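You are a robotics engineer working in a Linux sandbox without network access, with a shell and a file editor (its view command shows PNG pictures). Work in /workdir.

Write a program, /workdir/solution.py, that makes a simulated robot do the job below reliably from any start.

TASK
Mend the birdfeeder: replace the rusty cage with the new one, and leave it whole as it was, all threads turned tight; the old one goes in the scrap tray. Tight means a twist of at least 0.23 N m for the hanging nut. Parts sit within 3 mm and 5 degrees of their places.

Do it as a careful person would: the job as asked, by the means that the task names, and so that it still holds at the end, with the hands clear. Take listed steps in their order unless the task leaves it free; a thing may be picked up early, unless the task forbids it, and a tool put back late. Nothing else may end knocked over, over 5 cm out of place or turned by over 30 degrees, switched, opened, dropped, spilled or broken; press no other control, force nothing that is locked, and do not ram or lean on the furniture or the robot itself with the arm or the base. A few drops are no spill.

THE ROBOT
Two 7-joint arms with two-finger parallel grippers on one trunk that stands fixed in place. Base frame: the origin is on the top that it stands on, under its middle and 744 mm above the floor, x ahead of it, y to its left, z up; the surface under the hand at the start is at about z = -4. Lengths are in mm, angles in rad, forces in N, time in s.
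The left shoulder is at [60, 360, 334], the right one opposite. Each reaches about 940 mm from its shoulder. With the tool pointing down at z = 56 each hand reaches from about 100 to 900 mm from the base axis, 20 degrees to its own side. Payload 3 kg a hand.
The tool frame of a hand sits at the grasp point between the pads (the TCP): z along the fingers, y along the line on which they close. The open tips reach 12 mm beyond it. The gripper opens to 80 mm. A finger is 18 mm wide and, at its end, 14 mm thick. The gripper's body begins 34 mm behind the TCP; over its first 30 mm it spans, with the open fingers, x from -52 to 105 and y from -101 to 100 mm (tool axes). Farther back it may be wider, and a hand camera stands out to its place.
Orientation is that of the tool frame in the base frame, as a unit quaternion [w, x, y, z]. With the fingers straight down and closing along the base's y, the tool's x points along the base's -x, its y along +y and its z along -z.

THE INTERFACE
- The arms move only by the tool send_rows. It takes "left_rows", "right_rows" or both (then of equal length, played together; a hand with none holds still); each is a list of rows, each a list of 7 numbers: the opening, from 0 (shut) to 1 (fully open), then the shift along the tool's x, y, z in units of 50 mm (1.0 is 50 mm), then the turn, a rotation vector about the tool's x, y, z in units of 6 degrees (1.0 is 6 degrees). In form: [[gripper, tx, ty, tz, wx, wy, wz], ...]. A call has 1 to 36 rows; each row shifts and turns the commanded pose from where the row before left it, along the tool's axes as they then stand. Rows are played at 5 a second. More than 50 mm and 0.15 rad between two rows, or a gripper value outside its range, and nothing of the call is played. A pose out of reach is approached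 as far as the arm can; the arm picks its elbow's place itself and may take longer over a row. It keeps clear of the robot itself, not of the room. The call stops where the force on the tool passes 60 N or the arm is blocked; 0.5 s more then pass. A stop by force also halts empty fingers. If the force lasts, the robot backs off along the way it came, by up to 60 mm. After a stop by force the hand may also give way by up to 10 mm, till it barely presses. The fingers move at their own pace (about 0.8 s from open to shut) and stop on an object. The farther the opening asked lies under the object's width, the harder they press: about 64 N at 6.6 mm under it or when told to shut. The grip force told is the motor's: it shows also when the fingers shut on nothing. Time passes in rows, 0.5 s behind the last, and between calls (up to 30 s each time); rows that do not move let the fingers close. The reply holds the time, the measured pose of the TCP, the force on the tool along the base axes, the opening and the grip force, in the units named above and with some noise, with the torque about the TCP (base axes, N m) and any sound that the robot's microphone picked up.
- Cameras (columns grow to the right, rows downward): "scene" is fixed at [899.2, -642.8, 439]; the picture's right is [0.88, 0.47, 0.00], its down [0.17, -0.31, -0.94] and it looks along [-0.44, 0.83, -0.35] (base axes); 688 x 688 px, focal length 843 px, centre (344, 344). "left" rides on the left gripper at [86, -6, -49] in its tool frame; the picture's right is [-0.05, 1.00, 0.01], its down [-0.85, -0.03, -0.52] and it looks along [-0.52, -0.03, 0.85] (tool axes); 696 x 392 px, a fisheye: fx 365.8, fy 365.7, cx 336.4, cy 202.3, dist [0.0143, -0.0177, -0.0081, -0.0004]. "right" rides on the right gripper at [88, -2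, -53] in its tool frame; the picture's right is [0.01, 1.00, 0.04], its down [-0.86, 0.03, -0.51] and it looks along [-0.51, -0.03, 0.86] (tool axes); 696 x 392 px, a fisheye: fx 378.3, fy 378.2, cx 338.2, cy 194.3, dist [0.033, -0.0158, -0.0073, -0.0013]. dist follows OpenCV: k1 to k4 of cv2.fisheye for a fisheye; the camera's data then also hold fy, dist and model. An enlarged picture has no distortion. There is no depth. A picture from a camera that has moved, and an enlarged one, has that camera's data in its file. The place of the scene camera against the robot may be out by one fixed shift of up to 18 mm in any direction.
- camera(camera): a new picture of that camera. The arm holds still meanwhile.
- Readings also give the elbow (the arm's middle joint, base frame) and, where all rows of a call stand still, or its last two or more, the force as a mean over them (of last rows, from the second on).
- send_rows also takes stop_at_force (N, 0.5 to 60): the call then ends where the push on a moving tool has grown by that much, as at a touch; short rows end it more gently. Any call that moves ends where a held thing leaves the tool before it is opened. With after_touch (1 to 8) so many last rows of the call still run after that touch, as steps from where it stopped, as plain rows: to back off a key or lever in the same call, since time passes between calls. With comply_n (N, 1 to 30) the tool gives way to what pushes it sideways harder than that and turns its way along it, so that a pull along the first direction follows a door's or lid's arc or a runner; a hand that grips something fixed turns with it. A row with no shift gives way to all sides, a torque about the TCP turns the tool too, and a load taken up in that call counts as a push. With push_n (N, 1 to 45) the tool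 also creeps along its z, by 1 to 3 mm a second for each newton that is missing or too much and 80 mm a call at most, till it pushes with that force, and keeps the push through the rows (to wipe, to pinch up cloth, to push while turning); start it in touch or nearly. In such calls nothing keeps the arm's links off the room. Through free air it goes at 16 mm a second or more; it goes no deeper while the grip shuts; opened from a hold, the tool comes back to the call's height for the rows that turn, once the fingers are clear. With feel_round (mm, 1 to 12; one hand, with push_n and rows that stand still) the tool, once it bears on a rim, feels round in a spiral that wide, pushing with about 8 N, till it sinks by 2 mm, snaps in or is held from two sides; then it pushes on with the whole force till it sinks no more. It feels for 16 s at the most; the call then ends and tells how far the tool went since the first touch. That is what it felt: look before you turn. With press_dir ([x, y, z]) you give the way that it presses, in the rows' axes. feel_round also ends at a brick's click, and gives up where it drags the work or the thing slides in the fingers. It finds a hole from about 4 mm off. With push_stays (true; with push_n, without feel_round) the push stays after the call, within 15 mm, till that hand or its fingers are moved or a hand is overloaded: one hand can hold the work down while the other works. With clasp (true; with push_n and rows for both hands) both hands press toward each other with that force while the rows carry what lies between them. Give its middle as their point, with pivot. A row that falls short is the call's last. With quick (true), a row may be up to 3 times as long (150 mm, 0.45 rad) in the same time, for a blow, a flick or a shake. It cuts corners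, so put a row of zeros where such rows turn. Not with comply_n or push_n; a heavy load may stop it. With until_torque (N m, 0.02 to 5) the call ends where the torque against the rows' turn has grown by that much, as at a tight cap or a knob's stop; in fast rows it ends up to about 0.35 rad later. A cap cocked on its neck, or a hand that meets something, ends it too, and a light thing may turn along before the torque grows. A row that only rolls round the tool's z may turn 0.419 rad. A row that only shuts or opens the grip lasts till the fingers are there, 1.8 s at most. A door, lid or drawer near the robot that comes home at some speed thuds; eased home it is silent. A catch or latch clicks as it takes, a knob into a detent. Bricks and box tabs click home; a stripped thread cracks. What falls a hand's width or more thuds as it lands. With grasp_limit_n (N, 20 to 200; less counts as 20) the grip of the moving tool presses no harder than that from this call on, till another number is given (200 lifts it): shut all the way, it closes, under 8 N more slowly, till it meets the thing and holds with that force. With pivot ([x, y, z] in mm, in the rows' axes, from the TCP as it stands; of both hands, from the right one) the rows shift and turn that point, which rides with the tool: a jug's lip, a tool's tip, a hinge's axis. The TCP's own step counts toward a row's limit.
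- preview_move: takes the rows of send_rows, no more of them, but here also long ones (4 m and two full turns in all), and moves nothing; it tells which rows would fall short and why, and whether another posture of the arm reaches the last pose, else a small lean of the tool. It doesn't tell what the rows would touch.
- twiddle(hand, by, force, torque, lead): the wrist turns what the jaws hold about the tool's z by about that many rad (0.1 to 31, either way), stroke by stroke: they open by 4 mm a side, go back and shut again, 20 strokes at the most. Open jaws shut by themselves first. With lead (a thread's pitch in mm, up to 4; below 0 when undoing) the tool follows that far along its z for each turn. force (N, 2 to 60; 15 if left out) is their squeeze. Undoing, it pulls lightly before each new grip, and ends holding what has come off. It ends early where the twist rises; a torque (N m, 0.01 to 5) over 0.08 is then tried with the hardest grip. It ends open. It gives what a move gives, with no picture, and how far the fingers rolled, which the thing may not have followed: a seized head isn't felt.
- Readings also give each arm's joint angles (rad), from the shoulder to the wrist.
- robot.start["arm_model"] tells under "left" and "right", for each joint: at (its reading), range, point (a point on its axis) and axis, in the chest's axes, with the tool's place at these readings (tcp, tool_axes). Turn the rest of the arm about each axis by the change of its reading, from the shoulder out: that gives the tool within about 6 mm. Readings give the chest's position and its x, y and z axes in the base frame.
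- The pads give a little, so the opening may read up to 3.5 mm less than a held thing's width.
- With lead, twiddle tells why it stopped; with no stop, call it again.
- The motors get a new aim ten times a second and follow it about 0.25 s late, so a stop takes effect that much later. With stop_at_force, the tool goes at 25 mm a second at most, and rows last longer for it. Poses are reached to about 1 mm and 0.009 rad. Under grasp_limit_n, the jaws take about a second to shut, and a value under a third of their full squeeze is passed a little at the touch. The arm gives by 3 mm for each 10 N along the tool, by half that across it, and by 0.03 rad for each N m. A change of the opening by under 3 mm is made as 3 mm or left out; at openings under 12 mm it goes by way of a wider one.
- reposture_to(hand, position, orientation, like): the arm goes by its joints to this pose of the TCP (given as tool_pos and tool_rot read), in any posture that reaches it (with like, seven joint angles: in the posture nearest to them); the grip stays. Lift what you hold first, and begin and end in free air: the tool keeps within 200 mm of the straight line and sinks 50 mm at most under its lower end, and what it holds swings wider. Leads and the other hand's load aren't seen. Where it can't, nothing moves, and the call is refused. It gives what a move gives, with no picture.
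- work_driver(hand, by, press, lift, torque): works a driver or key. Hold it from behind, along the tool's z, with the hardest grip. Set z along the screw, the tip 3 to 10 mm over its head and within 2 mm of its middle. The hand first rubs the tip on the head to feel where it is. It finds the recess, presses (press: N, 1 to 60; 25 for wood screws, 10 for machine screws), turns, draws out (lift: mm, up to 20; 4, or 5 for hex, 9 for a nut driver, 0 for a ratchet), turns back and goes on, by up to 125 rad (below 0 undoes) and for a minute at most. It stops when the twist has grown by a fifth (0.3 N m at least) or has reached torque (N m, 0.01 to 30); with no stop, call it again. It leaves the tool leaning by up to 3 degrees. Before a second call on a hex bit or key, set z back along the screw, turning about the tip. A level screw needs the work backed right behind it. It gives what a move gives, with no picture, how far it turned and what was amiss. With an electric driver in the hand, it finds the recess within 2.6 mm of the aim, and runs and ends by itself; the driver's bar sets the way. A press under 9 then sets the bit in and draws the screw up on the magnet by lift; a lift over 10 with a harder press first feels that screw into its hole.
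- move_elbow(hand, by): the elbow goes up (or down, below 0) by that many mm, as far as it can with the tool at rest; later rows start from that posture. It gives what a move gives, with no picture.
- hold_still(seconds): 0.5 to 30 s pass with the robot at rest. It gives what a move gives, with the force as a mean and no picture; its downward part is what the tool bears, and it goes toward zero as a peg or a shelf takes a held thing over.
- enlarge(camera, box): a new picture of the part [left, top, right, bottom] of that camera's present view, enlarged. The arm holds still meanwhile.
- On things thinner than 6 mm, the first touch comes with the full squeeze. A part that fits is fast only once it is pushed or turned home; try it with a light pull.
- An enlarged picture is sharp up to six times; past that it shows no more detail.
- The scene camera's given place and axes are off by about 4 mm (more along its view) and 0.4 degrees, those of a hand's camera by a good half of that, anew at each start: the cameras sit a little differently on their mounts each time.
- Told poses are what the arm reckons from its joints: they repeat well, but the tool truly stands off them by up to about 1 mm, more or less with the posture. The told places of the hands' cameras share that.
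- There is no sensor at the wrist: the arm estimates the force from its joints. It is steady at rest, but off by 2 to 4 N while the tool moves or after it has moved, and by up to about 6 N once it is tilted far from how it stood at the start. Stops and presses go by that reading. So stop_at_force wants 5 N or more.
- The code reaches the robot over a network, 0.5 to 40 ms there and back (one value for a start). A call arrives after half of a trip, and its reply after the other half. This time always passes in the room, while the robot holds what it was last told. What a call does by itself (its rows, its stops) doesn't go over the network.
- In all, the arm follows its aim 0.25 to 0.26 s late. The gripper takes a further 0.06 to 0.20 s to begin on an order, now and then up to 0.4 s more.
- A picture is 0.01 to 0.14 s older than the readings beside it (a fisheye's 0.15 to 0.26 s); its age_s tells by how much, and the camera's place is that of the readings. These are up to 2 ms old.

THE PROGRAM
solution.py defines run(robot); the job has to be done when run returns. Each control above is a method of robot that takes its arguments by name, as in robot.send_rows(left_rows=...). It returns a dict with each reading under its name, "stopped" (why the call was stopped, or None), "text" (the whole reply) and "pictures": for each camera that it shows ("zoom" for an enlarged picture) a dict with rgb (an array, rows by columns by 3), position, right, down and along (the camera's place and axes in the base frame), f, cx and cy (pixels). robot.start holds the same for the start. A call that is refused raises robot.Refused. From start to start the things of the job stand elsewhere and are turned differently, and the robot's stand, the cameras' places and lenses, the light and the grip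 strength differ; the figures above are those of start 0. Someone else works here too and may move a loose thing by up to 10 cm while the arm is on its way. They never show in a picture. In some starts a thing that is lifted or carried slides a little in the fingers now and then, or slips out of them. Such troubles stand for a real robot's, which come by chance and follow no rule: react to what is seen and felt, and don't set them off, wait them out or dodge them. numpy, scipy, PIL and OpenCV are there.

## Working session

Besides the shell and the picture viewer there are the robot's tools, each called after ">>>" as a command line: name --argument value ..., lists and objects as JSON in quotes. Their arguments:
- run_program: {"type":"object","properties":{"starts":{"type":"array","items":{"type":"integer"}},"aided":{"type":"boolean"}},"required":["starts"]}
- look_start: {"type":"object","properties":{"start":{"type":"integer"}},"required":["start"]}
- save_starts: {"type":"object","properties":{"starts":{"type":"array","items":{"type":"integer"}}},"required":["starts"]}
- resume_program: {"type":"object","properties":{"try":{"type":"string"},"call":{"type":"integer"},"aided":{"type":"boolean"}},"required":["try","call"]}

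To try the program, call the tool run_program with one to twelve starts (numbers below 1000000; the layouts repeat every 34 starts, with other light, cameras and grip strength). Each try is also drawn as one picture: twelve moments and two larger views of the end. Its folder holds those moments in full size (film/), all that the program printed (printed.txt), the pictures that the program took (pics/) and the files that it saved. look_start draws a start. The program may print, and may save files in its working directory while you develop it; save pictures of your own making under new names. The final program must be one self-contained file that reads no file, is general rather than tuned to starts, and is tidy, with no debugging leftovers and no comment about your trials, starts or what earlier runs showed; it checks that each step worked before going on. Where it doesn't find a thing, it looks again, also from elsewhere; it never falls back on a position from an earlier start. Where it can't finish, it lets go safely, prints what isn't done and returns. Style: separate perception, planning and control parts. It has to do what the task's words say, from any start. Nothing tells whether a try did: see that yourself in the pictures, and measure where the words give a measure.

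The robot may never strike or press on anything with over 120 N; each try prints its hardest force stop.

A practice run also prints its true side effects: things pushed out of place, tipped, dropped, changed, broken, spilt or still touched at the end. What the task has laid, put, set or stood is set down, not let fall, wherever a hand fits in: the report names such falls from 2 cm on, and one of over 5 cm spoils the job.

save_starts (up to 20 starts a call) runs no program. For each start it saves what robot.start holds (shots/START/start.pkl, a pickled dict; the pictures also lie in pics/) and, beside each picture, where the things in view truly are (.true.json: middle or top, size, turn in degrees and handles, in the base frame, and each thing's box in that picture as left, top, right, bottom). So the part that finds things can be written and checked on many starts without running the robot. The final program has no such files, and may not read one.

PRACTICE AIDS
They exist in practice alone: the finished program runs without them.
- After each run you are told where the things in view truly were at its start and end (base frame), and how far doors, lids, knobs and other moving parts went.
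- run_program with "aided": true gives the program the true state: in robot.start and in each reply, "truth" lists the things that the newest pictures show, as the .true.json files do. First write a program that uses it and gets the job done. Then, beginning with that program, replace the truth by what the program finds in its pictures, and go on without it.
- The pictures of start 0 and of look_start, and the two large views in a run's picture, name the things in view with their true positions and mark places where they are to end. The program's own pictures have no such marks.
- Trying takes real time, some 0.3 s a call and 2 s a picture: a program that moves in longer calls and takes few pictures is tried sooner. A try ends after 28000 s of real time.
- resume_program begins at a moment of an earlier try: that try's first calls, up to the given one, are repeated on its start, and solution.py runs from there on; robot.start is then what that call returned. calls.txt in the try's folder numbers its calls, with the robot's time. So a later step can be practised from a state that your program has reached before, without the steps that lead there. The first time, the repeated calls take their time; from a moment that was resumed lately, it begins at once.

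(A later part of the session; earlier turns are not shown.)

>>> run_program --starts '[0,3,4,9,38,40,41,42,43,44]'

```text
start 0: the program ran to its end; ended at 955 s after 748 calls; force stops 0; side effects: none; picture: runs/019_start0/film.png
truly, at the start (base frame, mm): feeder base middle [483.0, 41.0, 95.0], turned 104.0 degrees; new cage middle [463.0, 349.0, 64.0], turned -165.0 degrees; green hood middle [483.0, 41.0, 153.0], turned 104.0 degrees; hanging nut middle [483.0, 41.0, 201.0], turned -143.0 degrees; rusty cage middle [483.0, 41.0, 69.0], turned 104.0 degrees; feeder scrap top [411.0, -158.0, 8.0], turned -120.0 degrees; bird feeder leaflet middle [294.0, 213.0, 128.0], turned 85.0 degrees; scrap tray middle [411.0, -158.0, 19.0], turned -120.0 degrees; cork project board middle [428.0, 85.0, 0.0], turned 85.0 degrees
truly, at the end (base frame, mm): feeder base middle [481.0, 41.0, 95.0], turned 102.0 degrees; new cage middle [442.0, 258.0, 34.0], turned 154.0 degrees; green collar middle [546.0, -210.0, 16.0], turned 142.0 degrees; green hood middle [545.0, 229.0, 28.0], turned 103.0 degrees; hanging nut middle [577.0, -93.0, 28.0], turned 5.0 degrees; rusty cage middle [412.0, -156.0, 68.0], turned 102.0 degrees; feeder scrap top [411.0, -158.0, 8.0], turned -120.0 degrees; bird feeder leaflet middle [289.0, 214.0, 128.0], turned 84.0 degrees; cork project board middle [428.0, 85.0, 0.0], turned 85.0 degrees; scrap tray middle [411.0, -158.0, 19.0], turned -120.0 degrees
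Trouble: the hanging nut has left the fingers.
Trouble: the collar has left the fingers.
Trouble: the new cage has left the fingers.
Trouble: the right hand does not reach [ 540. -130.  410.].
Trouble: the right hand does not reach [ 540. -130.  410.].
Trouble: the right hand does not reach [ 540. -130.  410.].
Trouble: the right hand does not reach [ 540. -130.  410.].
Trouble: the right hand does not reach [ 540. -130.  410.].
Trouble: the right hand does not reach [ 540. -130.  410.].
Trouble: the right hand does not reach [ 520. -330.  410.].
Not done: put the new cage on; put the collar on; put the hood on; put the hanging nut on; tighten the hanging nut

start 3: the program ran to its end; ended at 1293 s after 1098 calls; force stops 0; side effects: feeder rusty was dropped, not set down; picture: runs/019_start3/film.png
truly, at the start (base frame, mm): feeder base middle [532.0, 112.0, 86.0], turned 42.0 degrees; new cage middle [501.0, 266.0, 56.0], turned 165.0 degrees; green hood middle [532.0, 112.0, 141.0], turned 42.0 degrees; hanging nut middle [532.0, 112.0, 189.0], turned -128.0 degrees; rusty cage middle [532.0, 112.0, 61.0], turned 42.0 degrees; feeder scrap top [343.0, -182.0, 3.0], turned 157.0 degrees; bird feeder leaflet middle [323.0, 221.0, 122.0], turned 73.0 degrees
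truly, at the end (base frame, mm): feeder base middle [540.0, 118.0, 86.0], turned 38.0 degrees; new cage middle [540.0, 118.0, 61.0], turned 161.0 degrees; green hood middle [539.0, 118.0, 141.0], turned 37.0 degrees; hanging nut middle [540.0, 118.0, 187.0], turned -60.0 degrees; rusty cage middle [343.0, -182.0, 60.0], turned 63.0 degrees; feeder scrap top [343.0, -182.0, 3.0], turned 157.0 degrees; bird feeder leaflet middle [323.0, 221.0, 122.0], turned 73.0 degrees
Trouble: the collar has left the fingers.
Trouble: the rusty cage has left the fingers.
Trouble: the rusty cage is not to be seen.
Trouble: the rusty cage has left the fingers.
Trouble: the hanging nut has left the fingers.
The feeder is mended.

start 4: the program ran to its end; ended at 2788 s after 2170 calls; force stops 0; side effects: none; picture: runs/019_start4/film.png
truly, at the start (base frame, mm): feeder base middle [572.0, 47.0, 89.0], turned 62.0 degrees; new cage middle [519.0, 251.0, 59.0], turned 67.0 degrees; green hood middle [572.0, 47.0, 143.0], turned 62.0 degrees; hanging nut middle [572.0, 47.0, 189.0], turned 128.0 degrees; rusty cage middle [572.0, 47.0, 64.0], turned 62.0 degrees; feeder scrap top [417.0, -217.0, 6.0], turned 173.0 degrees; bird feeder leaflet middle [358.0, 175.0, 130.0], turned 76.0 degrees; scrap tray middle [417.0, -217.0, 17.0], turned 173.0 degrees; cork project board middle [469.0, 29.0, -2.0], turned 76.0 degrees
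truly, at the end (base frame, mm): feeder base middle [565.0, 48.0, 89.0], turned 65.0 degrees; new cage middle [566.0, 47.0, 64.0], turned 178.0 degrees; green collar middle [565.0, 47.0, 123.0], turned 61.0 degrees; green hood middle [593.0, 228.0, 25.0], turned 66.0 degrees; hanging nut middle [401.0, -148.0, 15.0], turned 73.0 degrees; rusty cage middle [416.0, -222.0, 63.0], turned 65.0 degrees; feeder scrap top [416.0, -223.0, 6.0], turned 174.0 degrees; bird feeder leaflet middle [358.0, 176.0, 130.0], turned 76.0 degrees; scrap tray middle [416.0, -223.0, 17.0], turned 174.0 degrees
Trouble: the hanging nut has left the fingers.
Trouble: the new cage has left the fingers.
Trouble: the collar has left the fingers.
Not done: put the hood on; put the hanging nut on; tighten the hanging nut

start 9: the program ran to its end; ended at 1347 s after 1184 calls; force stops 0; side effects: none; picture: runs/019_start9/film.png
truly, at the start (base frame, mm): feeder base middle [496.0, 66.0, 83.0], turned 58.0 degrees; new cage middle [465.0, 195.0, 56.0], turned 108.0 degrees; green hood middle [496.0, 66.0, 132.0], turned 58.0 degrees; hanging nut middle [496.0, 66.0, 173.0], turned 4.0 degrees; rusty cage middle [496.0, 66.0, 60.0], turned 58.0 degrees; feeder scrap top [434.0, -211.0, 9.0], turned -101.0 degrees; scrap tray middle [434.0, -211.0, 20.0], turned -101.0 degrees; bird feeder leaflet middle [316.0, 181.0, 136.0], turned 82.0 degrees; cork project board middle [443.0, 45.0, 0.0], turned 82.0 degrees
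truly, at the end (base frame, mm): feeder base middle [491.0, 65.0, 83.0], turned 61.0 degrees; new cage middle [491.0, 64.0, 60.0], turned 110.0 degrees; green collar middle [491.0, 64.0, 114.0], turned 16.0 degrees; green hood middle [602.0, 205.0, 28.0], turned -129.0 degrees; hanging nut middle [529.0, -79.0, 25.0], turned 22.0 degrees; rusty cage middle [434.0, -211.0, 60.0], turned 63.0 degrees; feeder scrap top [434.0, -211.0, 9.0], turned -101.0 degrees; bird feeder leaflet middle [316.0, 181.0, 136.0], turned 82.0 degrees; scrap tray middle [434.0, -211.0, 20.0], turned -101.0 degrees
Trouble: the hanging nut has left the fingers.
Trouble: the collar has left the fingers.
Trouble: no hand gets at the collar.
Trouble: the hood has left the fingers.
Trouble: the hand met something on its way to the hood.
Trouble: the hand met something on its way to the hood.
Trouble: the hand met something on its way to the hood.
Trouble: the hand met something on its way to the hood.
Trouble: the hand met something on its way to the hood.
Trouble: the hand met something on its way to the hood.
Trouble: the hand met something on its way to the hood.
Trouble: the hand met something on its way to the hood.
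Trouble: the hand met something on its way to the hood.
Trouble: the hand met something on its way to the hood.
Trouble: the hand met something on its way to the hood.
Not done: put the hood on; put the hanging nut on; tighten the hanging nut

start 38: the program ran to its end; ended at 953 s after 815 calls; force stops 0; side effects: none; picture: runs/019_start38/film.png
truly, at the start (base frame, mm): feeder base middle [572.0, 48.0, 89.0], turned 62.0 degrees; new cage middle [519.0, 252.0, 59.0], turned 67.0 degrees; green hood middle [572.0, 48.0, 143.0], turned 62.0 degrees; hanging nut middle [572.0, 48.0, 189.0], turned 128.0 degrees; rusty cage middle [572.0, 48.0, 64.0], turned 62.0 degrees; feeder scrap top [417.0, -217.0, 6.0], turned 173.0 degrees; bird feeder leaflet middle [358.0, 175.0, 130.0], turned 76.0 degrees; scrap tray middle [417.0, -217.0, 17.0], turned 173.0 degrees
truly, at the end (base frame, mm): feeder base middle [581.0, 49.0, 89.0], turned 40.0 degrees; new cage middle [581.0, 50.0, 64.0], turned 43.0 degrees; green hood middle [581.0, 49.0, 143.0], turned 43.0 degrees; hanging nut middle [581.0, 49.0, 188.0], turned 30.0 degrees; rusty cage middle [419.0, -216.0, 63.0], turned 63.0 degrees; feeder scrap top [417.0, -217.0, 6.0], turned 173.0 degrees; bird feeder leaflet middle [358.0, 176.0, 130.0], turned 76.0 degrees; scrap tray middle [417.0, -217.0, 17.0], turned 173.0 degrees; cork project board middle [469.0, 29.0, -2.0], turned 76.0 degrees
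The feeder is mended.

start 40: the program ran to its end; ended at 930 s after 797 calls; force stops 0; side effects: none; picture: runs/019_start40/film.png
truly, at the start (base frame, mm): feeder base middle [560.0, 81.0, 89.0], turned 80.0 degrees; new cage middle [446.0, 273.0, 59.0], turned -143.0 degrees; green hood middle [560.0, 81.0, 143.0], turned 80.0 degrees; hanging nut middle [560.0, 81.0, 188.0], turned -75.0 degrees; rusty cage middle [560.0, 81.0, 64.0], turned 80.0 degrees; feeder scrap top [459.0, -208.0, 7.0], turned -70.0 degrees; scrap tray middle [459.0, -208.0, 17.0], turned -70.0 degrees
truly, at the end (base frame, mm): feeder base middle [575.0, 79.0, 89.0], turned 70.0 degrees; new cage middle [575.0, 78.0, 64.0], turned -154.0 degrees; green hood middle [575.0, 78.0, 143.0], turned 70.0 degrees; hanging nut middle [575.0, 79.0, 188.0], turned -143.0 degrees; rusty cage middle [459.0, -208.0, 63.0], turned 76.0 degrees; feeder scrap top [460.0, -208.0, 7.0], turned -70.0 degrees; scrap tray middle [460.0, -208.0, 17.0], turned -70.0 degrees; bird feeder leaflet middle [279.0, 133.0, 133.0], turned 93.0 degrees
The feeder is mended.

start 41: the program ran to its end; ended at 830 s after 700 calls; force stops 0; side effects: none; picture: runs/019_start41/film.png
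truly, at the start (base frame, mm): feeder base middle [577.0, 114.0, 90.0], turned 50.0 degrees; new cage middle [530.0, 295.0, 59.0], turned 41.0 degrees; green hood middle [577.0, 114.0, 146.0], turned 50.0 degrees; hanging nut middle [577.0, 114.0, 194.0], turned -50.0 degrees; rusty cage middle [577.0, 114.0, 64.0], turned 50.0 degrees; feeder scrap top [452.0, -130.0, 4.0], turned 79.0 degrees; bird feeder leaflet middle [294.0, 244.0, 126.0], turned 87.0 degrees; scrap tray middle [452.0, -130.0, 15.0], turned 79.0 degrees
truly, at the end (base frame, mm): feeder base middle [590.0, 116.0, 90.0], turned 37.0 degrees; new cage middle [590.0, 116.0, 64.0], turned 25.0 degrees; green hood middle [590.0, 116.0, 146.0], turned 38.0 degrees; hanging nut middle [590.0, 116.0, 192.0], turned -115.0 degrees; rusty cage middle [451.0, -127.0, 63.0], turned 53.0 degrees; feeder scrap top [452.0, -130.0, 4.0], turned 79.0 degrees; scrap tray middle [452.0, -130.0, 15.0], turned 79.0 degrees; bird feeder leaflet middle [294.0, 245.0, 126.0], turned 87.0 degrees
The feeder is mended.

start 42: the program ran to its end; ended at 971 s after 829 calls; force stops 0; side effects: none; picture: runs/019_start42/film.png
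truly, at the start (base frame, mm): feeder base middle [504.0, 52.0, 90.0], turned 71.0 degrees; new cage middle [429.0, 222.0, 59.0], turned 64.0 degrees; green hood middle [504.0, 52.0, 147.0], turned 72.0 degrees; hanging nut middle [504.0, 52.0, 196.0], turned 18.0 degrees; rusty cage middle [504.0, 52.0, 64.0], turned 72.0 degrees; feeder scrap top [426.0, -235.0, 4.0], turned -83.0 degrees; scrap tray middle [426.0, -235.0, 15.0], turned -83.0 degrees
truly, at the end (base frame, mm): feeder base middle [512.0, 60.0, 90.0], turned 42.0 degrees; new cage middle [512.0, 61.0, 64.0], turned 30.0 degrees; green hood middle [512.0, 60.0, 147.0], turned 42.0 degrees; hanging nut middle [512.0, 60.0, 195.0], turned 119.0 degrees; rusty cage middle [427.0, -234.0, 63.0], turned 77.0 degrees; feeder scrap top [426.0, -234.0, 4.0], turned -83.0 degrees; scrap tray middle [426.0, -234.0, 15.0], turned -83.0 degrees; bird feeder leaflet middle [282.0, 170.0, 124.0], turned 86.0 degrees
The feeder is mended.

start 43: the program ran to its end; ended at 872 s after 754 calls; force stops 0; side effects: none; picture: runs/019_start43/film.png
truly, at the start (base frame, mm): feeder base middle [496.0, 66.0, 83.0], turned 58.0 degrees; new cage middle [465.0, 195.0, 56.0], turned 108.0 degrees; green hood middle [496.0, 66.0, 132.0], turned 58.0 degrees; hanging nut middle [496.0, 66.0, 173.0], turned 4.0 degrees; rusty cage middle [496.0, 66.0, 60.0], turned 58.0 degrees; feeder scrap top [434.0, -211.0, 9.0], turned -101.0 degrees; bird feeder leaflet middle [316.0, 181.0, 136.0], turned 82.0 degrees; scrap tray middle [434.0, -211.0, 20.0], turned -101.0 degrees
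truly, at the end (base frame, mm): feeder base middle [495.0, 66.0, 83.0], turned 61.0 degrees; new cage middle [495.0, 65.0, 60.0], turned 99.0 degrees; green hood middle [495.0, 66.0, 132.0], turned 60.0 degrees; hanging nut middle [495.0, 66.0, 172.0], turned -6.0 degrees; rusty cage middle [434.0, -212.0, 60.0], turned 74.0 degrees; feeder scrap top [434.0, -211.0, 9.0], turned -101.0 degrees; bird feeder leaflet middle [316.0, 181.0, 136.0], turned 82.0 degrees; scrap tray middle [434.0, -211.0, 20.0], turned -101.0 degrees
The feeder is mended.

start 44: the program ran to its end; ended at 348 s after 293 calls; force stops 0; side effects: none; picture: runs/019_start44/film.png
truly, at the start (base frame, mm): feeder base middle [417.0, -729.0, 87.0], turned -105.0 degrees; new cage middle [573.0, -891.0, 58.0], turned -120.0 degrees; green hood middle [417.0, -729.0, 140.0], turned -105.0 degrees; hanging nut middle [417.0, -729.0, 184.0], turned -105.0 degrees; rusty cage middle [417.0, -729.0, 63.0], turned -105.0 degrees; feeder scrap top [395.0, -461.0, 7.0], turned 121.0 degrees; scrap tray middle [395.0, -461.0, 18.0], turned 121.0 degrees; giraffe leaflet middle [415.0, 241.0, 126.0], turned -58.0 degrees
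truly, at the end (base frame, mm): feeder base middle [417.0, -729.0, 87.0], turned -105.0 degrees; new cage middle [573.0, -891.0, 58.0], turned -120.0 degrees; green hood middle [417.0, -729.0, 140.0], turned -105.0 degrees; hanging nut middle [417.0, -729.0, 184.0], turned -105.0 degrees; rusty cage middle [417.0, -729.0, 63.0], turned -105.0 degrees; feeder scrap top [395.0, -461.0, 7.0], turned 121.0 degrees; giraffe leaflet middle [415.0, 241.0, 126.0], turned -58.0 degrees; scrap tray middle [395.0, -461.0, 18.0], turned 121.0 degrees
Trouble: the feeder is not to be seen.
Trouble: the feeder is not to be seen.
Trouble: the feeder is not to be seen.
Trouble: the feeder is not to be seen.
Trouble: the feeder is not to be seen.
Trouble: the feeder is not to be seen.
Trouble: the feeder is not to be seen.
Trouble: the feeder is not to be seen.
Trouble: the feeder is not to be seen.
Trouble: the feeder is not to be seen.
Trouble: the feeder is not to be seen.
Trouble: the feeder is not to be seen.
Not done: undo the hanging nut; take the hanging nut off; take the hood off; take the collar off; put the rusty cage in the scrap tray; put the new cage on; put the collar on; put the hood on; put the hanging nut on; tighten the hanging nut
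```

```bash
cd /workdir && ls && wc -l src/*.py && ls runs | tail -15 && ls runs/019_start44 runs/019_start44/pics runs/019_start44/film
```

```text
dev
pics
runs
shots
solution.py
src
src_014
src_016
start0
  195 src/a_model.py
  319 src/b_fit.py
  163 src/c_scene.py
  314 src/d_plan.py
  150 src/e_control.py
  661 src/f_job.py
 1802 total
018_start37
018_start38
018_start39
018_start4
018_start9
019_start0
019_start3
019_start38
019_start4
019_start40
019_start41
019_start42
019_start43
019_start44
019_start9
runs/019_start44:
calls.txt
film
film.png
log.txt
moves.txt
notes.pkl
pics
printed.txt
solution.py

runs/019_start44/film:
00_0s.png
01_16s.png
02_50s.png
03_70s.png
04_86s.png
05_108s.png
06_149s.png
07_177s.png
08_210s.png
09_251s.png
10_312s.png
11_348s.png

runs/019_start44/pics:
000_left.json
000_left.png
000_right.json
000_right.png
000_scene.json
000_scene.png
007_left.json
007_left.png
009_right.json
009_right.png
017_left.json
017_left.png
020_right.json
020_right.png
027_left.json
027_left.png
029_right.json
029_right.png
036_left.json
036_left.png
038_right.json
038_right.png
045_left.json
045_left.png
047_right.json
047_right.png
054_left.json
054_left.png
057_right.json
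057_right.png
064_left.json
064_left.png
066_right.json
066_right.png
074_left.json
074_left.png
076_right.json
076_right.png
083_left.json
083_left.png
086_right.json
086_right.png
093_left.json
093_left.png
095_right.json
095_right.png
102_left.json
102_left.png
104_right.json
104_right.png
111_left.json
111_left.png
113_right.json
113_right.png
120_left.json
120_left.png
122_right.json
122_right.png
129_left.json
129_left.png
131_right.json
131_right.png
138_left.json
138_left.png
140_right.json
140_right.png
147_left.json
147_left.png
149_right.json
149_right.png
156_left.json
156_left.png
158_right.json
158_right.png
165_left.json
165_left.png
167_right.json
167_right.png
174_left.json
174_left.png
176_right.json
176_right.png
183_left.json
183_left.png
185_right.json
185_right.png
192_left.json
192_left.png
194_right.json
194_right.png
201_left.json
201_left.png
203_right.json
203_right.png
209_left.json
209_left.png
211_right.json
211_right.png
218_left.json
218_left.png
220_right.json
220_right.png
227_left.json
227_left.png
229_right.json
229_right.png
235_left.json
235_left.png
237_right.json
237_right.png
244_left.json
244_left.png
246_right.json
246_right.png
253_left.json
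253_left.png
255_right.json
255_right.png
261_left.json
261_left.png
263_right.json
263_right.png
270_left.json
270_left.png
272_right.json
272_right.png
278_left.json
278_left.png
280_right.json
280_right.png
287_left.json
287_left.png
289_right.json
289_right.png
295_left.json
295_left.png
297_right.json
297_right.png
304_left.json
304_left.png
306_right.json
306_right.png
312_left.json
312_left.png
315_right.json
315_right.png
321_left.json
321_left.png
323_right.json
323_right.png
```

```bash
cd /workdir && cat src/a_model.py src/b_fit.py
```

```text
"""Mends the birdfeeder: nut, hood and collar come off, the rusty cage goes to the scrap
tray, the new cage goes on, and the feeder is put together again and turned tight.

Parts of the file: geometry and models, perception, planning, control, the job.
Lengths are in mm, angles in rad, forces in N, torques in N m.
"""
from collections import Counter
from contextlib import contextmanager
from dataclasses import dataclass, replace
from functools import cached_property, lru_cache
from itertools import islice, product

import cv2
import numpy as np
from scipy import ndimage
from scipy.spatial.transform import Rotation

# ======================================================================================
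# Geometry and models
# ======================================================================================

UP = np.array([0.0, 0.0, 1.0])


class Trouble(Exception):
    """A step did not work."""


def unit(v):
    return v / np.maximum(np.linalg.norm(v, axis=-1, keepdims=True), 1e-9)


def rotation(vector):
    return Rotation.from_rotvec(vector).as_matrix()


def rotation_vector(matrix):
    return Rotation.from_matrix(matrix).as_rotvec()


def swing(a, b):
    """The least rotation that takes direction a to direction b."""
    normal = np.cross(a, b)
    return rotation(unit(normal) * np.arctan2(np.linalg.norm(normal), a @ b))


def heading(angle):
    return np.array([np.cos(angle), np.sin(angle), 0.0])


def at_height(point, z):
    return np.array([point[0], point[1], z], float)


def apart(a, b):
    """Level distance of two points."""
    return float(np.hypot(a[0] - b[0], a[1] - b[1]))


@dataclass
class Pose:
    """Place and axes of a tool or of a part (the middle of its foot; z is its axis)."""
    p: np.ndarray
    R: np.ndarray

    def __matmul__(self, other):
        return Pose(self.p + self.R @ other.p, self.R @ other.R)

    def inverse(self):
        return Pose(-self.R.T @ self.p, self.R.T)

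    def moved(self, shift):
        return Pose(self.p + shift, self.R)

    def along(self, distance):
        return self.p + distance * self.R[:, 2]

    @property
    def lean(self):
        return float(np.arccos(np.clip(self.R[2, 2], -1, 1)))

    @property
    def yaw(self):
        return float(np.arctan2(self.R[1, 0], self.R[0, 0]))

    @property
    def azimuth(self):
        """Of a tool: the way its camera side faces, within the span that a wrist rolls through."""
        return float((np.arctan2(self.R[0, 1], -self.R[1, 1]) - 1.2) % (2 * np.pi) + 1.2)

    def place(self, points):
        return self.p + points @ self.R.T


def upright(point, yaw=0.0):
    return Pose(np.array(point, float), rotation(UP * yaw))


def tipped(lean, direction=0.0, spin=0.0):
    """The axes of a part that leans."""
    return Rotation.from_euler("ZXZ", [direction, lean, spin]).as_matrix()


def tool_axes(azimuth, tilt=0.0):
    """Fingers down with the camera toward the azimuth, then swung that way by the tilt."""
    x = np.cos(tilt) * heading(azimuth) + np.sin(tilt) * UP
    z = np.sin(tilt) * heading(azimuth) - np.cos(tilt) * UP
    return np.column_stack([x, np.cross(z, x), z])


@dataclass(frozen=True, eq=False)
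class Shape:
    """A round part at nominal size, as (radius, height) pairs about its axis.

    All parts of a feeder share one scale, which is measured.
    """
    name: str
    colour: str
    section: tuple       # outline of the solid's half section
    rims: tuple          # circles that show as edges
    walls: tuple = ()    # (radius, from, to): cylinders whose sides show
    ring: tuple = None   # (radius, height, wire radius) of an eye in its x-z plane
    seat: float = 0.0    # height of its foot in the whole feeder
    waist: float = 0.0   # width where it is gripped
    hold: float = 0.0    # height of the pads' middle when it is carried
    reversible: bool = False      # whether its two ends are alike
    cover: tuple = ()    # half sections of the parts round it, which may hide it

    @property
    def radius(self):
        return max(r for r, _ in self.section)

    @property
    def height(self):
        return sum(self.ring) if self.ring else max(z for _, z in self.section)

    @lru_cache(maxsize=32)
    def hull(self, scale):
        """Points on circles all round the part."""
        circles = [*self.section, *(np.add(self.section[1:], self.section[:-1]) / 2)]
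        out = np.array([heading(angle) for angle in np.linspace(0, 2 * np.pi, 36, endpoint=False)])
        points = [r * out + z * UP for r, z in circles]
        if self.ring:
            radius, height, wire = self.ring
            points.append((radius + wire) * out[:, [0, 2, 1]] + height * UP)
        return scale * np.vstack(points)

    def resting(self, scale, axes, point):
        """Its pose when it is turned like the axes and just touches a level surface at the point."""
        body = self.hull(scale) @ axes.T
        return Pose(point - at_height(body.mean(0), body[:, 2].min()), axes)

    def among(self, parts):
        """This part as it shows when it is on the rod together with those."""
        return replace(self, cover=tuple(np.array(part.section) + (0, part.seat - self.seat)
                                         for part in parts if part.section != self.section))


BASE = Shape("feeder base", "green",
             section=((0, 0), (64, 0), (69.8, 21.8), (66.5, 22), (62, 5), (23.4, 5), (23.4, 10.8),
                      (3.1, 23), (3.1, 169.3), (2.1, 171.1), (0, 171.1)),
             rims=((69.8, 21.8), (66.5, 22), (23.4, 10.8), (2.1, 171.1)), walls=((3.1, 125, 169),))
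ROD = replace(BASE, name="rod", colour=None, rims=((2.1, 171.1), (3.1, 169.3)), walls=((3.1, 162, 169),), hold=166.0)
NEW_CAGE = Shape("new cage", "steel",
                 section=((25.2, 0), (27.4, 0), (27.4, 100.2), (28, 100.2), (28, 110.8), (25.2, 110.8)),
                 rims=((28, 110.8), (25.1, 110.8), (25.1, 100.4), (28.1, 100.2), (25.1, 9.1), (27.7, 9.1),
                       (25.3, 0), (27.7, 0)),
                 walls=((27.4, 0, 100),), seat=6.0, waist=56.0, hold=103.0, reversible=True)
OLD_CAGE = replace(NEW_CAGE, name="rusty cage", colour="rust")
COLLAR = Shape("collar", "green",
               section=((4.6, 0), (22, 0), (24.5, 3), (24.5, 8), (28.5, 8), (28.5, 22.2), (4.6, 22.3)),
               rims=((28.5, 22.1), (4.6, 22.3), (28.4, 8), (22, 0), (4.6, 0)), walls=((28.6, 8, 22),),
               seat=109.3, waist=57.2, hold=21.0)
HOOD = Shape("hood", "green",
             section=((5, 14.5), (35, 14.5), (68, 0), (68, 1.5), (13.1, 25.6), (13, 44.5), (5, 44.7)),
             rims=((68.1, 1.5), (12.8, 44.4), (5, 44.7), (13.1, 25.6)), walls=((13.25, 26, 44),),
             seat=117.4, waist=25.8, hold=39.0)
NUT = Shape("hanging nut", "brass",
            section=((0, 0), (8, 0), (8, 4.3), (13.1, 4.3), (13.1, 14.5), (12.6, 15.2), (7.3, 15.2), (6, 17.3), (0, 17.3)),
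            rims=((12.63, 15.27), (13.15, 14.56), (13.1, 4.3), (7.3, 15.2), (6, 17.3)), walls=((13.3, 4.5, 14.5),),
            ring=(12.64, 28.5, 2.33), seat=161.7, waist=25.8, hold=12.0)
FEEDER = Shape("feeder", "green",
               section=((0, 0), (64, 0), (69.8, 21.8), (66.5, 22), (62, 5), (27.4, 5), (27.4, 130),
                        (68, 117.4), (68, 118.9), (13.1, 143), (13.1, 176), (2, 178), (2, 205), (0, 205)),
               rims=((69.8, 21.8), (66.5, 22), (68.1, 118.9), (13.1, 143)), walls=((13.2, 143, 176),), hold=118.0)

NUT_SHOULDER = 17.0      # height of the face that the nut's eye stands on
THREAD_PITCH = 1.0
STANDING = 0.1           # a part that leans by less stands upright
PAD_MIDDLE = 3.0         # how far the pads' middle lies beyond the TCP
FINGER_TIP = 12.0
TRAY_HEIGHT = 30.0
TRAY_FLOOR = 4.0
STAND_HEIGHT = 290.0
STAND_SLOPE = 1.5

# ======================================================================================
# Perception: pictures in, poses out
# ======================================================================================

FEWEST_POINTS = 12      # a view that shows fewer edge points of a part is not used


def ramp(x, low, high):
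    return np.clip((x - low) / (high - low), 0, 1).astype(np.float32)


def sample(image, pixels):
    """Bilinear values of an image at pixels (..., 2); zero outside it."""
    flat = pixels.reshape(-1, 2).astype(np.float32)
    count = len(flat)
    padded = np.pad(flat, ((0, 1024 - count % 1024), (0, 0))).reshape(-1, 1024, 2)
    values = cv2.remap(image, padded, None, cv2.INTER_LINEAR)
    return values.reshape(-1, *image.shape[2:])[:count].reshape(pixels.shape[:-1] + image.shape[2:])


class Lens:
    """A camera's place and optics."""

    def __init__(self, data, pose=None):
        self.data = data
        self.pose = pose or Pose(np.array(data["position"], float),
                                 np.column_stack([data["right"], data["down"], data["along"]]))
        self.size = np.array(data["rgb"].shape[1::-1])

    def project(self, points):
        local = (points - self.pose.p) @ self.pose.R
        if self.data.get("model") == "fisheye":
            off_axis = np.maximum(np.hypot(local[..., 0], local[..., 1]), 1e-9)
            angle = np.minimum(np.arctan2(off_axis, local[..., 2]), 1.3)
            gain = angle * np.polyval([*self.data["dist"][::-1], 1], angle ** 2) / off_axis
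        else:
            gain = 1 / np.maximum(local[..., 2], 1.0)
        focal = [self.data["f"], self.data.get("fy", self.data["f"])]
        return local[..., :2] * gain[..., None] * focal + [self.data["cx"] - 0.5, self.data["cy"] - 0.5]

    def shows(self, pixels, border=3):
        return np.all((pixels >= border) & (pixels < self.size - 1 - border), axis=-1)

    def pixels_per_mm(self, point):
        return self.data["f"] / np.linalg.norm(point - self.pose.p)

    def box_round(self, points, margin):
        """The square of the picture to enlarge for these points and a margin (mm) round them."""
        pixels, middle = np.clip(self.project(points), 0, self.size), points.mean(0)
        low, high = pixels.min(0), pixels.max(0)
        half = (high - low).max() / 2 + margin * self.pixels_per_mm(middle)
        half = np.clip(half / (unit(middle - self.pose.p) @ self.pose.R[:, 2]) ** 2, 58, self.size.min() / 2)
        corner = np.clip((low + high) / 2 - half, 0, self.size - 2 * half).astype(int)
        return [int(v) for v in (*corner, *(corner + int(2 * half)))]


class View(Lens):
    """A picture with its edge and colour maps. `hand` is (tool pose, opening) of a hand in it."""

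    def __init__(self, data, shift=0.0, hand=None):
        super().__init__(data)
        self.pose = self.pose.moved(shift)
        self.hand = hand
        rgb = cv2.GaussianBlur(data["rgb"].astype(np.float32), (0, 0), 0.8 if "dist" in data else 1.3)
        self.tone = np.log(rgb + 25)
        self.clear = np.ones(self.size[::-1], np.float32)
        self._maps = {}

    def leave_out(self, things):
        """From now on, ignores what just these things (sets of points) cover."""
        self.clear[:] = 1
        for points in things:
            cv2.fillConvexPoly(self.clear, cv2.convexHull(np.int32(np.clip(self.project(points), -9999, 9999))), 0)

    def hidden_by_hand(self, points):
        if self.hand is None:
            return np.zeros(points.shape[:-1], bool)
        tool, opening = self.hand
        eye = (self.pose.p - tool.p) @ tool.R
        way = (points - self.pose.p) @ tool.R + 1e-9
        finger = np.array([[-10, opening / 2 + 0.5, -45], [10, opening / 2 + 22, 13]])
        hidden = False
        for box in (finger, finger * [1, -1, 1], np.array([[-28, -102, -110], [28, 102, -36]])):
            a, b = (box[0] - eye) / way, (box[1] - eye) / way
            enter, leave = np.minimum(a, b).max(-1), np.maximum(a, b).min(-1)
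            hidden = hidden | ((enter < leave) & (enter < 1) & (leave > 0))
        return hidden

    def edges(self, level):
        """Edges as doubled-angle vectors of length up to one, at 1 / 2**level of the size."""
        if "edges" not in self._maps:
            gx = cv2.Sobel(self.tone, cv2.CV_32F, 1, 0) / 8
            gy = cv2.Sobel(self.tone, cv2.CV_32F, 0, 1) / 8
            field = np.dstack([(gx * gx - gy * gy).sum(2), 2 * (gx * gy).sum(2)])
            power = np.linalg.norm(field, axis=2)
            floor = 6 * np.median(power) + 0.008 ** 2
            self._maps["edges"] = field / (cv2.dilate(power, np.ones((5, 5))) + floor)[..., None]
        if level not in self._maps:
            field = self._maps["edges"]
            for _ in range(level):
                field = 2 * cv2.pyrDown(field)
            field = cv2.GaussianBlur(field, (0, 0), 0.9)
            length = np.linalg.norm(field, axis=2, keepdims=True) + 1e-6
            self._maps[level] = field * np.tanh(1.3 * length) / length
        return self._maps[level]

    def mesh(self):
        """How much fine detail there is round each pixel, from 0 to 1."""
        grey = self.tone.mean(2)
        detail = np.abs(grey - cv2.GaussianBlur(grey, (0, 0), 2))
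        return ramp(cv2.GaussianBlur(detail, (0, 0), 3), 0.015, 0.04)

    def colour(self, name):
        """How much each pixel looks like that material, from 0 to 1."""
        if name not in self._maps:
            red, green, blue = np.moveaxis(self.tone, 2, 0)
            warm, yellow = red - green, green - blue
            if name == "green":
                value = ramp(-warm, 0.08, 0.2)
            elif name == "brass":
                value = ramp(yellow, 0.55, 0.85) * ramp(warm, -0.1, 0.0) * ramp(yellow - warm, 0.05, 0.25)
            elif name == "red":
                value = ramp(warm - yellow, 0.2, 0.35) * ramp(warm, 0.3, 0.42)
            elif name == "rust":
                value = self.mesh() * ramp(warm, 0.2, 0.35) * ramp(yellow, 0.1, 0.25)
            else:
                value = self.mesh() * ramp(warm, -0.25, -0.15) * ramp(-warm, -0.4, -0.3)
            self._maps[name] = value
        return self._maps[name] * self.clear


def unhidden(shape, points, eye):
    """Which points on a part are not covered by the part itself, seen from the eye."""
    steps = np.cumsum(np.linspace(0.6, 2.0, 180))
    rays = points[:, None] + steps[:, None] * unit(eye - points)[:, None]
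    solid = np.zeros((5 * 215, 5 * 75), np.uint8)
    for section in (shape.section, *shape.cover):
        cv2.fillPoly(solid, [np.int32(np.array(section) * 5)], 1)
    solid = cv2.erode(solid, np.ones((3, 3)))
    covered = sample(solid, 5 * np.dstack([np.hypot(rays[..., 0], rays[..., 1]), rays[..., 2]])) > 0
    if shape.ring:
        radius, height, wire = shape.ring
        gap = np.hypot(np.hypot(rays[..., 0], rays[..., 2] - height) - radius, rays[..., 1])
        covered |= gap < wire - 0.2
    return ~covered.any(1)


def edge_points(shape, eye):
    """Points and tangents of a part's edges as seen from the eye, all in its own nominal frame."""
    points, tangents = [], []
    for radius, height in shape.rims:
        angle = np.linspace(0, 2 * np.pi, int(9 * np.sqrt(radius)) + 8, endpoint=False)
        out = np.column_stack([np.cos(angle), np.sin(angle), 0 * angle])
        points.append(radius * out + height * UP)
        tangents.append(np.cross(UP, out))
    for radius, low, high in shape.walls:
        if np.hypot(*eye[:2]) > 1.5 * radius:
            heights = np.linspace(low, high, int(2 * np.sqrt(high - low)) + 3)[1:-1, None]
            for side in (-1, 1):
                angle = np.arctan2(eye[1], eye[0]) + side * np.arccos(radius / np.hypot(*eye[:2]))
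                points.append(radius * heading(angle) + heights * UP)
                tangents.append(np.tile(UP, (len(heights), 1)))
    if shape.ring:
        radius, height, wire = shape.ring
        angle = np.linspace(-1.0, np.pi + 1.0, 30)
        out = np.column_stack([np.cos(angle), 0 * angle, np.sin(angle)])
        middle, tangent = radius * out + height * UP, np.cross([0, 1, 0], out)
        for side in (-1, 1):
            points.append(middle + side * wire * unit(np.cross(tangent, eye - middle)))
            tangents.append(tangent)
    return np.vstack(points), np.vstack(tangents)


def outline(shape, pose, scale, view):
    """Those edge points and tangents that a view shows."""
    eye = (view.pose.p - pose.p) @ pose.R / scale
    points, tangents = edge_points(shape, eye)
    world = pose.place(scale * points)
    keep = unhidden(shape, points, eye) & view.shows(view.project(world)) & ~view.hidden_by_hand(world)
    return points[keep], tangents[keep]


def skin(shape, count=60, inset=0.9):
    """Points spread evenly over a part, a little inside its outline."""
    corners = np.array(shape.section, float)
    bands = np.linalg.norm(np.diff(corners, axis=0), axis=1) * (corners[1:, 0] + corners[:-1, 0])
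    area = np.cumsum([0, *bands])
    radius, height = (np.interp(np.linspace(0, area[-1], count), area, column) for column in corners.T)
    angle = 2.4 * np.arange(count)
    return np.column_stack([inset * radius * np.cos(angle), inset * radius * np.sin(angle), height])


def varied(shape, pose, scale, changes):
    """Places and axes after changes (..., 6): a shift, and a turn about the grip point."""
    axes = rotation(changes[..., 3:6]) @ pose.R
    return pose.along(scale * shape.hold) + changes[..., :3] - scale * shape.hold * axes[..., 2], axes


def match(view, shape, lines, places, axes, scale, blur):
    """How well each of many poses of a part matches a view's edges and colours."""
    points, tangents = lines
    if len(points) < FEWEST_POINTS:
        return np.zeros(len(places))
    turned = np.swapaxes(axes, -1, -2)
    world = places[:, None] + scale * points @ turned
    pixels = view.project(world)
    tx, ty = np.moveaxis(unit(view.project(world + 0.3 * tangents @ turned) - pixels), -1, 0)
    level = int(np.clip(np.round(np.log2(blur * view.pixels_per_mm(world.mean((0, 1))))), 0, 5))
    field = sample(view.edges(level), pixels / 2 ** level)
    agreement = field[..., 0] * (ty * ty - tx * tx) - field[..., 1] * 2 * tx * ty
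    score = (agreement * sample(view.clear, pixels)).mean(1)
    if shape.colour:
        inside = view.project(places[:, None] + scale * skin(shape) @ turned)
        score = score + 0.4 * sample(view.colour(shape.colour), inside).mean(1)
    return score


def search(views, shape, pose, scale, spread):
    """The best matching pose near a guess, by a swarm that narrows step by step.

    `spread` is a matrix (6, n) whose columns are the likely changes: a shift and a turn.
    """
    random = np.random.default_rng(0)
    swarm = random.normal(size=(1500, spread.shape[1]))
    swarm[:300] *= 0.3
    reach, best = np.abs(spread[:3]).max(), pose
    for width in (0.35, 0.22, 0.14, 0.08, 0.05, 0.03):
        changes = swarm @ spread.T
        places, axes = varied(shape, pose, scale, changes)
        scores = sum(match(view, shape, outline(shape, best, scale, view), places, axes, scale,
                           max(0.6 * width * reach, 0.15)) for view in views)
        order = np.argsort(-scores)[:40]
        best = Pose(places[order[0]], axes[order[0]])
        jitter = random.normal(size=(12, *swarm[order].shape)) * np.linspace(0, width, 12)[:, None, None]
        swarm = (swarm[order] + jitter).reshape(-1, spread.shape[1])
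    return best


def nearest_edges(view, pixels, normals, reach):
    """Distance along each normal to the likeliest edge within reach, and that edge's weight."""
    offsets = np.arange(-np.ceil(reach) - 2, np.ceil(reach) + 3)
    line = pixels[:, None] + offsets[:, None] * normals[:, None]
    across = normals[:, None, ::-1] * [1, -1]
    profile = sum(sample(view.tone, np.clip(line + k * across, 0, view.size - 1)) for k in (-1.5, 0, 1.5)) / 3
    slope = np.linalg.norm(profile[:, 2:] - profile[:, :-2], axis=2) / 2
    before, here, after = slope[:, :-2], slope[:, 1:-1], slope[:, 2:]
    strength = here ** 2 / (here ** 2 + 0.012 ** 2) * ((here >= before) & (here > after))
    pick = np.argmax(strength * here ** 0.25 * np.exp(-(offsets[2:-2] / reach) ** 2), axis=1)
    before, here, after, strength = (a[np.arange(len(pick)), pick] for a in (before, here, after, strength))
    return offsets[2:-2][pick] + np.clip((after - before) / (4 * here - 2 * before - 2 * after + 1e-9), -1, 1), strength


@dataclass
class Fit:
    pose: Pose
    scale: float
    quality: float       # how well edges and colour match: near 0 for chance, about 1 at best
    extent: float        # number of edge points in view
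    tint: float          # share of its surface that has the right colour

    @property
    def evidence(self):
        """Of two poses that match equally well, the one that explains more edges has more."""
        return self.quality * self.extent ** 0.3


def refine(views, shape, pose, scale, spread, scale_spread=0.0):
    """Least-squares fit of a part's edges to the views, from a close guess: pose and scale."""
    spread = np.block([[spread, np.zeros((6, 1))], [np.zeros(spread.shape[1]), scale_spread]])
    state = np.zeros(spread.shape[1])
    probes = np.vstack([0 * state, 0.01 * np.eye(len(state))])
    for reach in (1.2, 0.8, 0.6, 0.4, 0.4):
        changes = (state + probes) @ spread.T
        places, axes = varied(shape, pose, scale, changes)
        scales = scale + changes[:, 6]
        normal_matrix, pull = np.eye(len(state)), -state
        for view in views:
            points, tangents = outline(shape, Pose(places[0], axes[0]), scales[0], view)
            if len(points) < FEWEST_POINTS:
                continue
            world = places[:, None] + scales[:, None, None] * points @ np.swapaxes(axes, 1, 2)
            pixels = view.project(world)
            normals = unit(view.project(world[0] + 0.3 * tangents @ axes[0].T) - pixels[0])[:, ::-1] * [1, -1]
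            width = reach * max(view.pixels_per_mm(world[0].mean(0)), 3.0)
            miss, strength = nearest_edges(view, pixels[0], normals, 1.5 * width)
            weight = strength * sample(view.clear, pixels[0]) / (1 + (2 * miss / width) ** 2) / width ** 2
            slopes = ((pixels[1:] - pixels[0]) * normals).sum(2) / 0.01
            normal_matrix = normal_matrix + (slopes * weight) @ slopes.T
            pull = pull + (slopes * weight) @ miss
        state = state + np.linalg.solve(normal_matrix, pull)
    change = spread @ state
    return Pose(*varied(shape, pose, scale, change)), scale + change[6]


def fit_part(views, shape, guess, scale, spread, scale_spread=0.0):
    """The pose of a part near a guess."""
    pose, scale = refine(views, shape, search(views, shape, guess, scale, spread), scale, spread, scale_spread)
    score = share = extent = tinted = surface = 0.0
    for view in views:
        lines = outline(shape, pose, scale, view)
        if len(lines[0]) >= FEWEST_POINTS:
            clear = sample(view.clear, view.project(pose.place(scale * lines[0])))
            score += match(view, shape, lines, pose.p[None], pose.R, scale, 0.25)[0]
            share, extent = share + clear.mean(), extent + clear.sum()
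            inside = view.project(pose.place(scale * skin(shape)))
            surface += sample(view.clear, inside).sum()
            tinted += sample(view.colour(shape.colour), inside).sum() if shape.colour else 0
    return Fit(pose, scale, score / max(share, 0.7), extent, tinted / max(surface, 10))


def likely(level=0.0, height=0.0, lean=0.0, yaw=0.0):
    """The spread of a part's pose along and about the base's axes."""
    return np.diag([level, level, height, lean, lean, yaw])


def likely_in_grip(tool, slide, swivel):
    """The spread of a held part's pose: it slides on the pads and swivels between them."""
    return np.kron(np.eye(2), tool.R) @ np.diag([slide, 1.0, slide, 0.02, swivel, 0.02])
```

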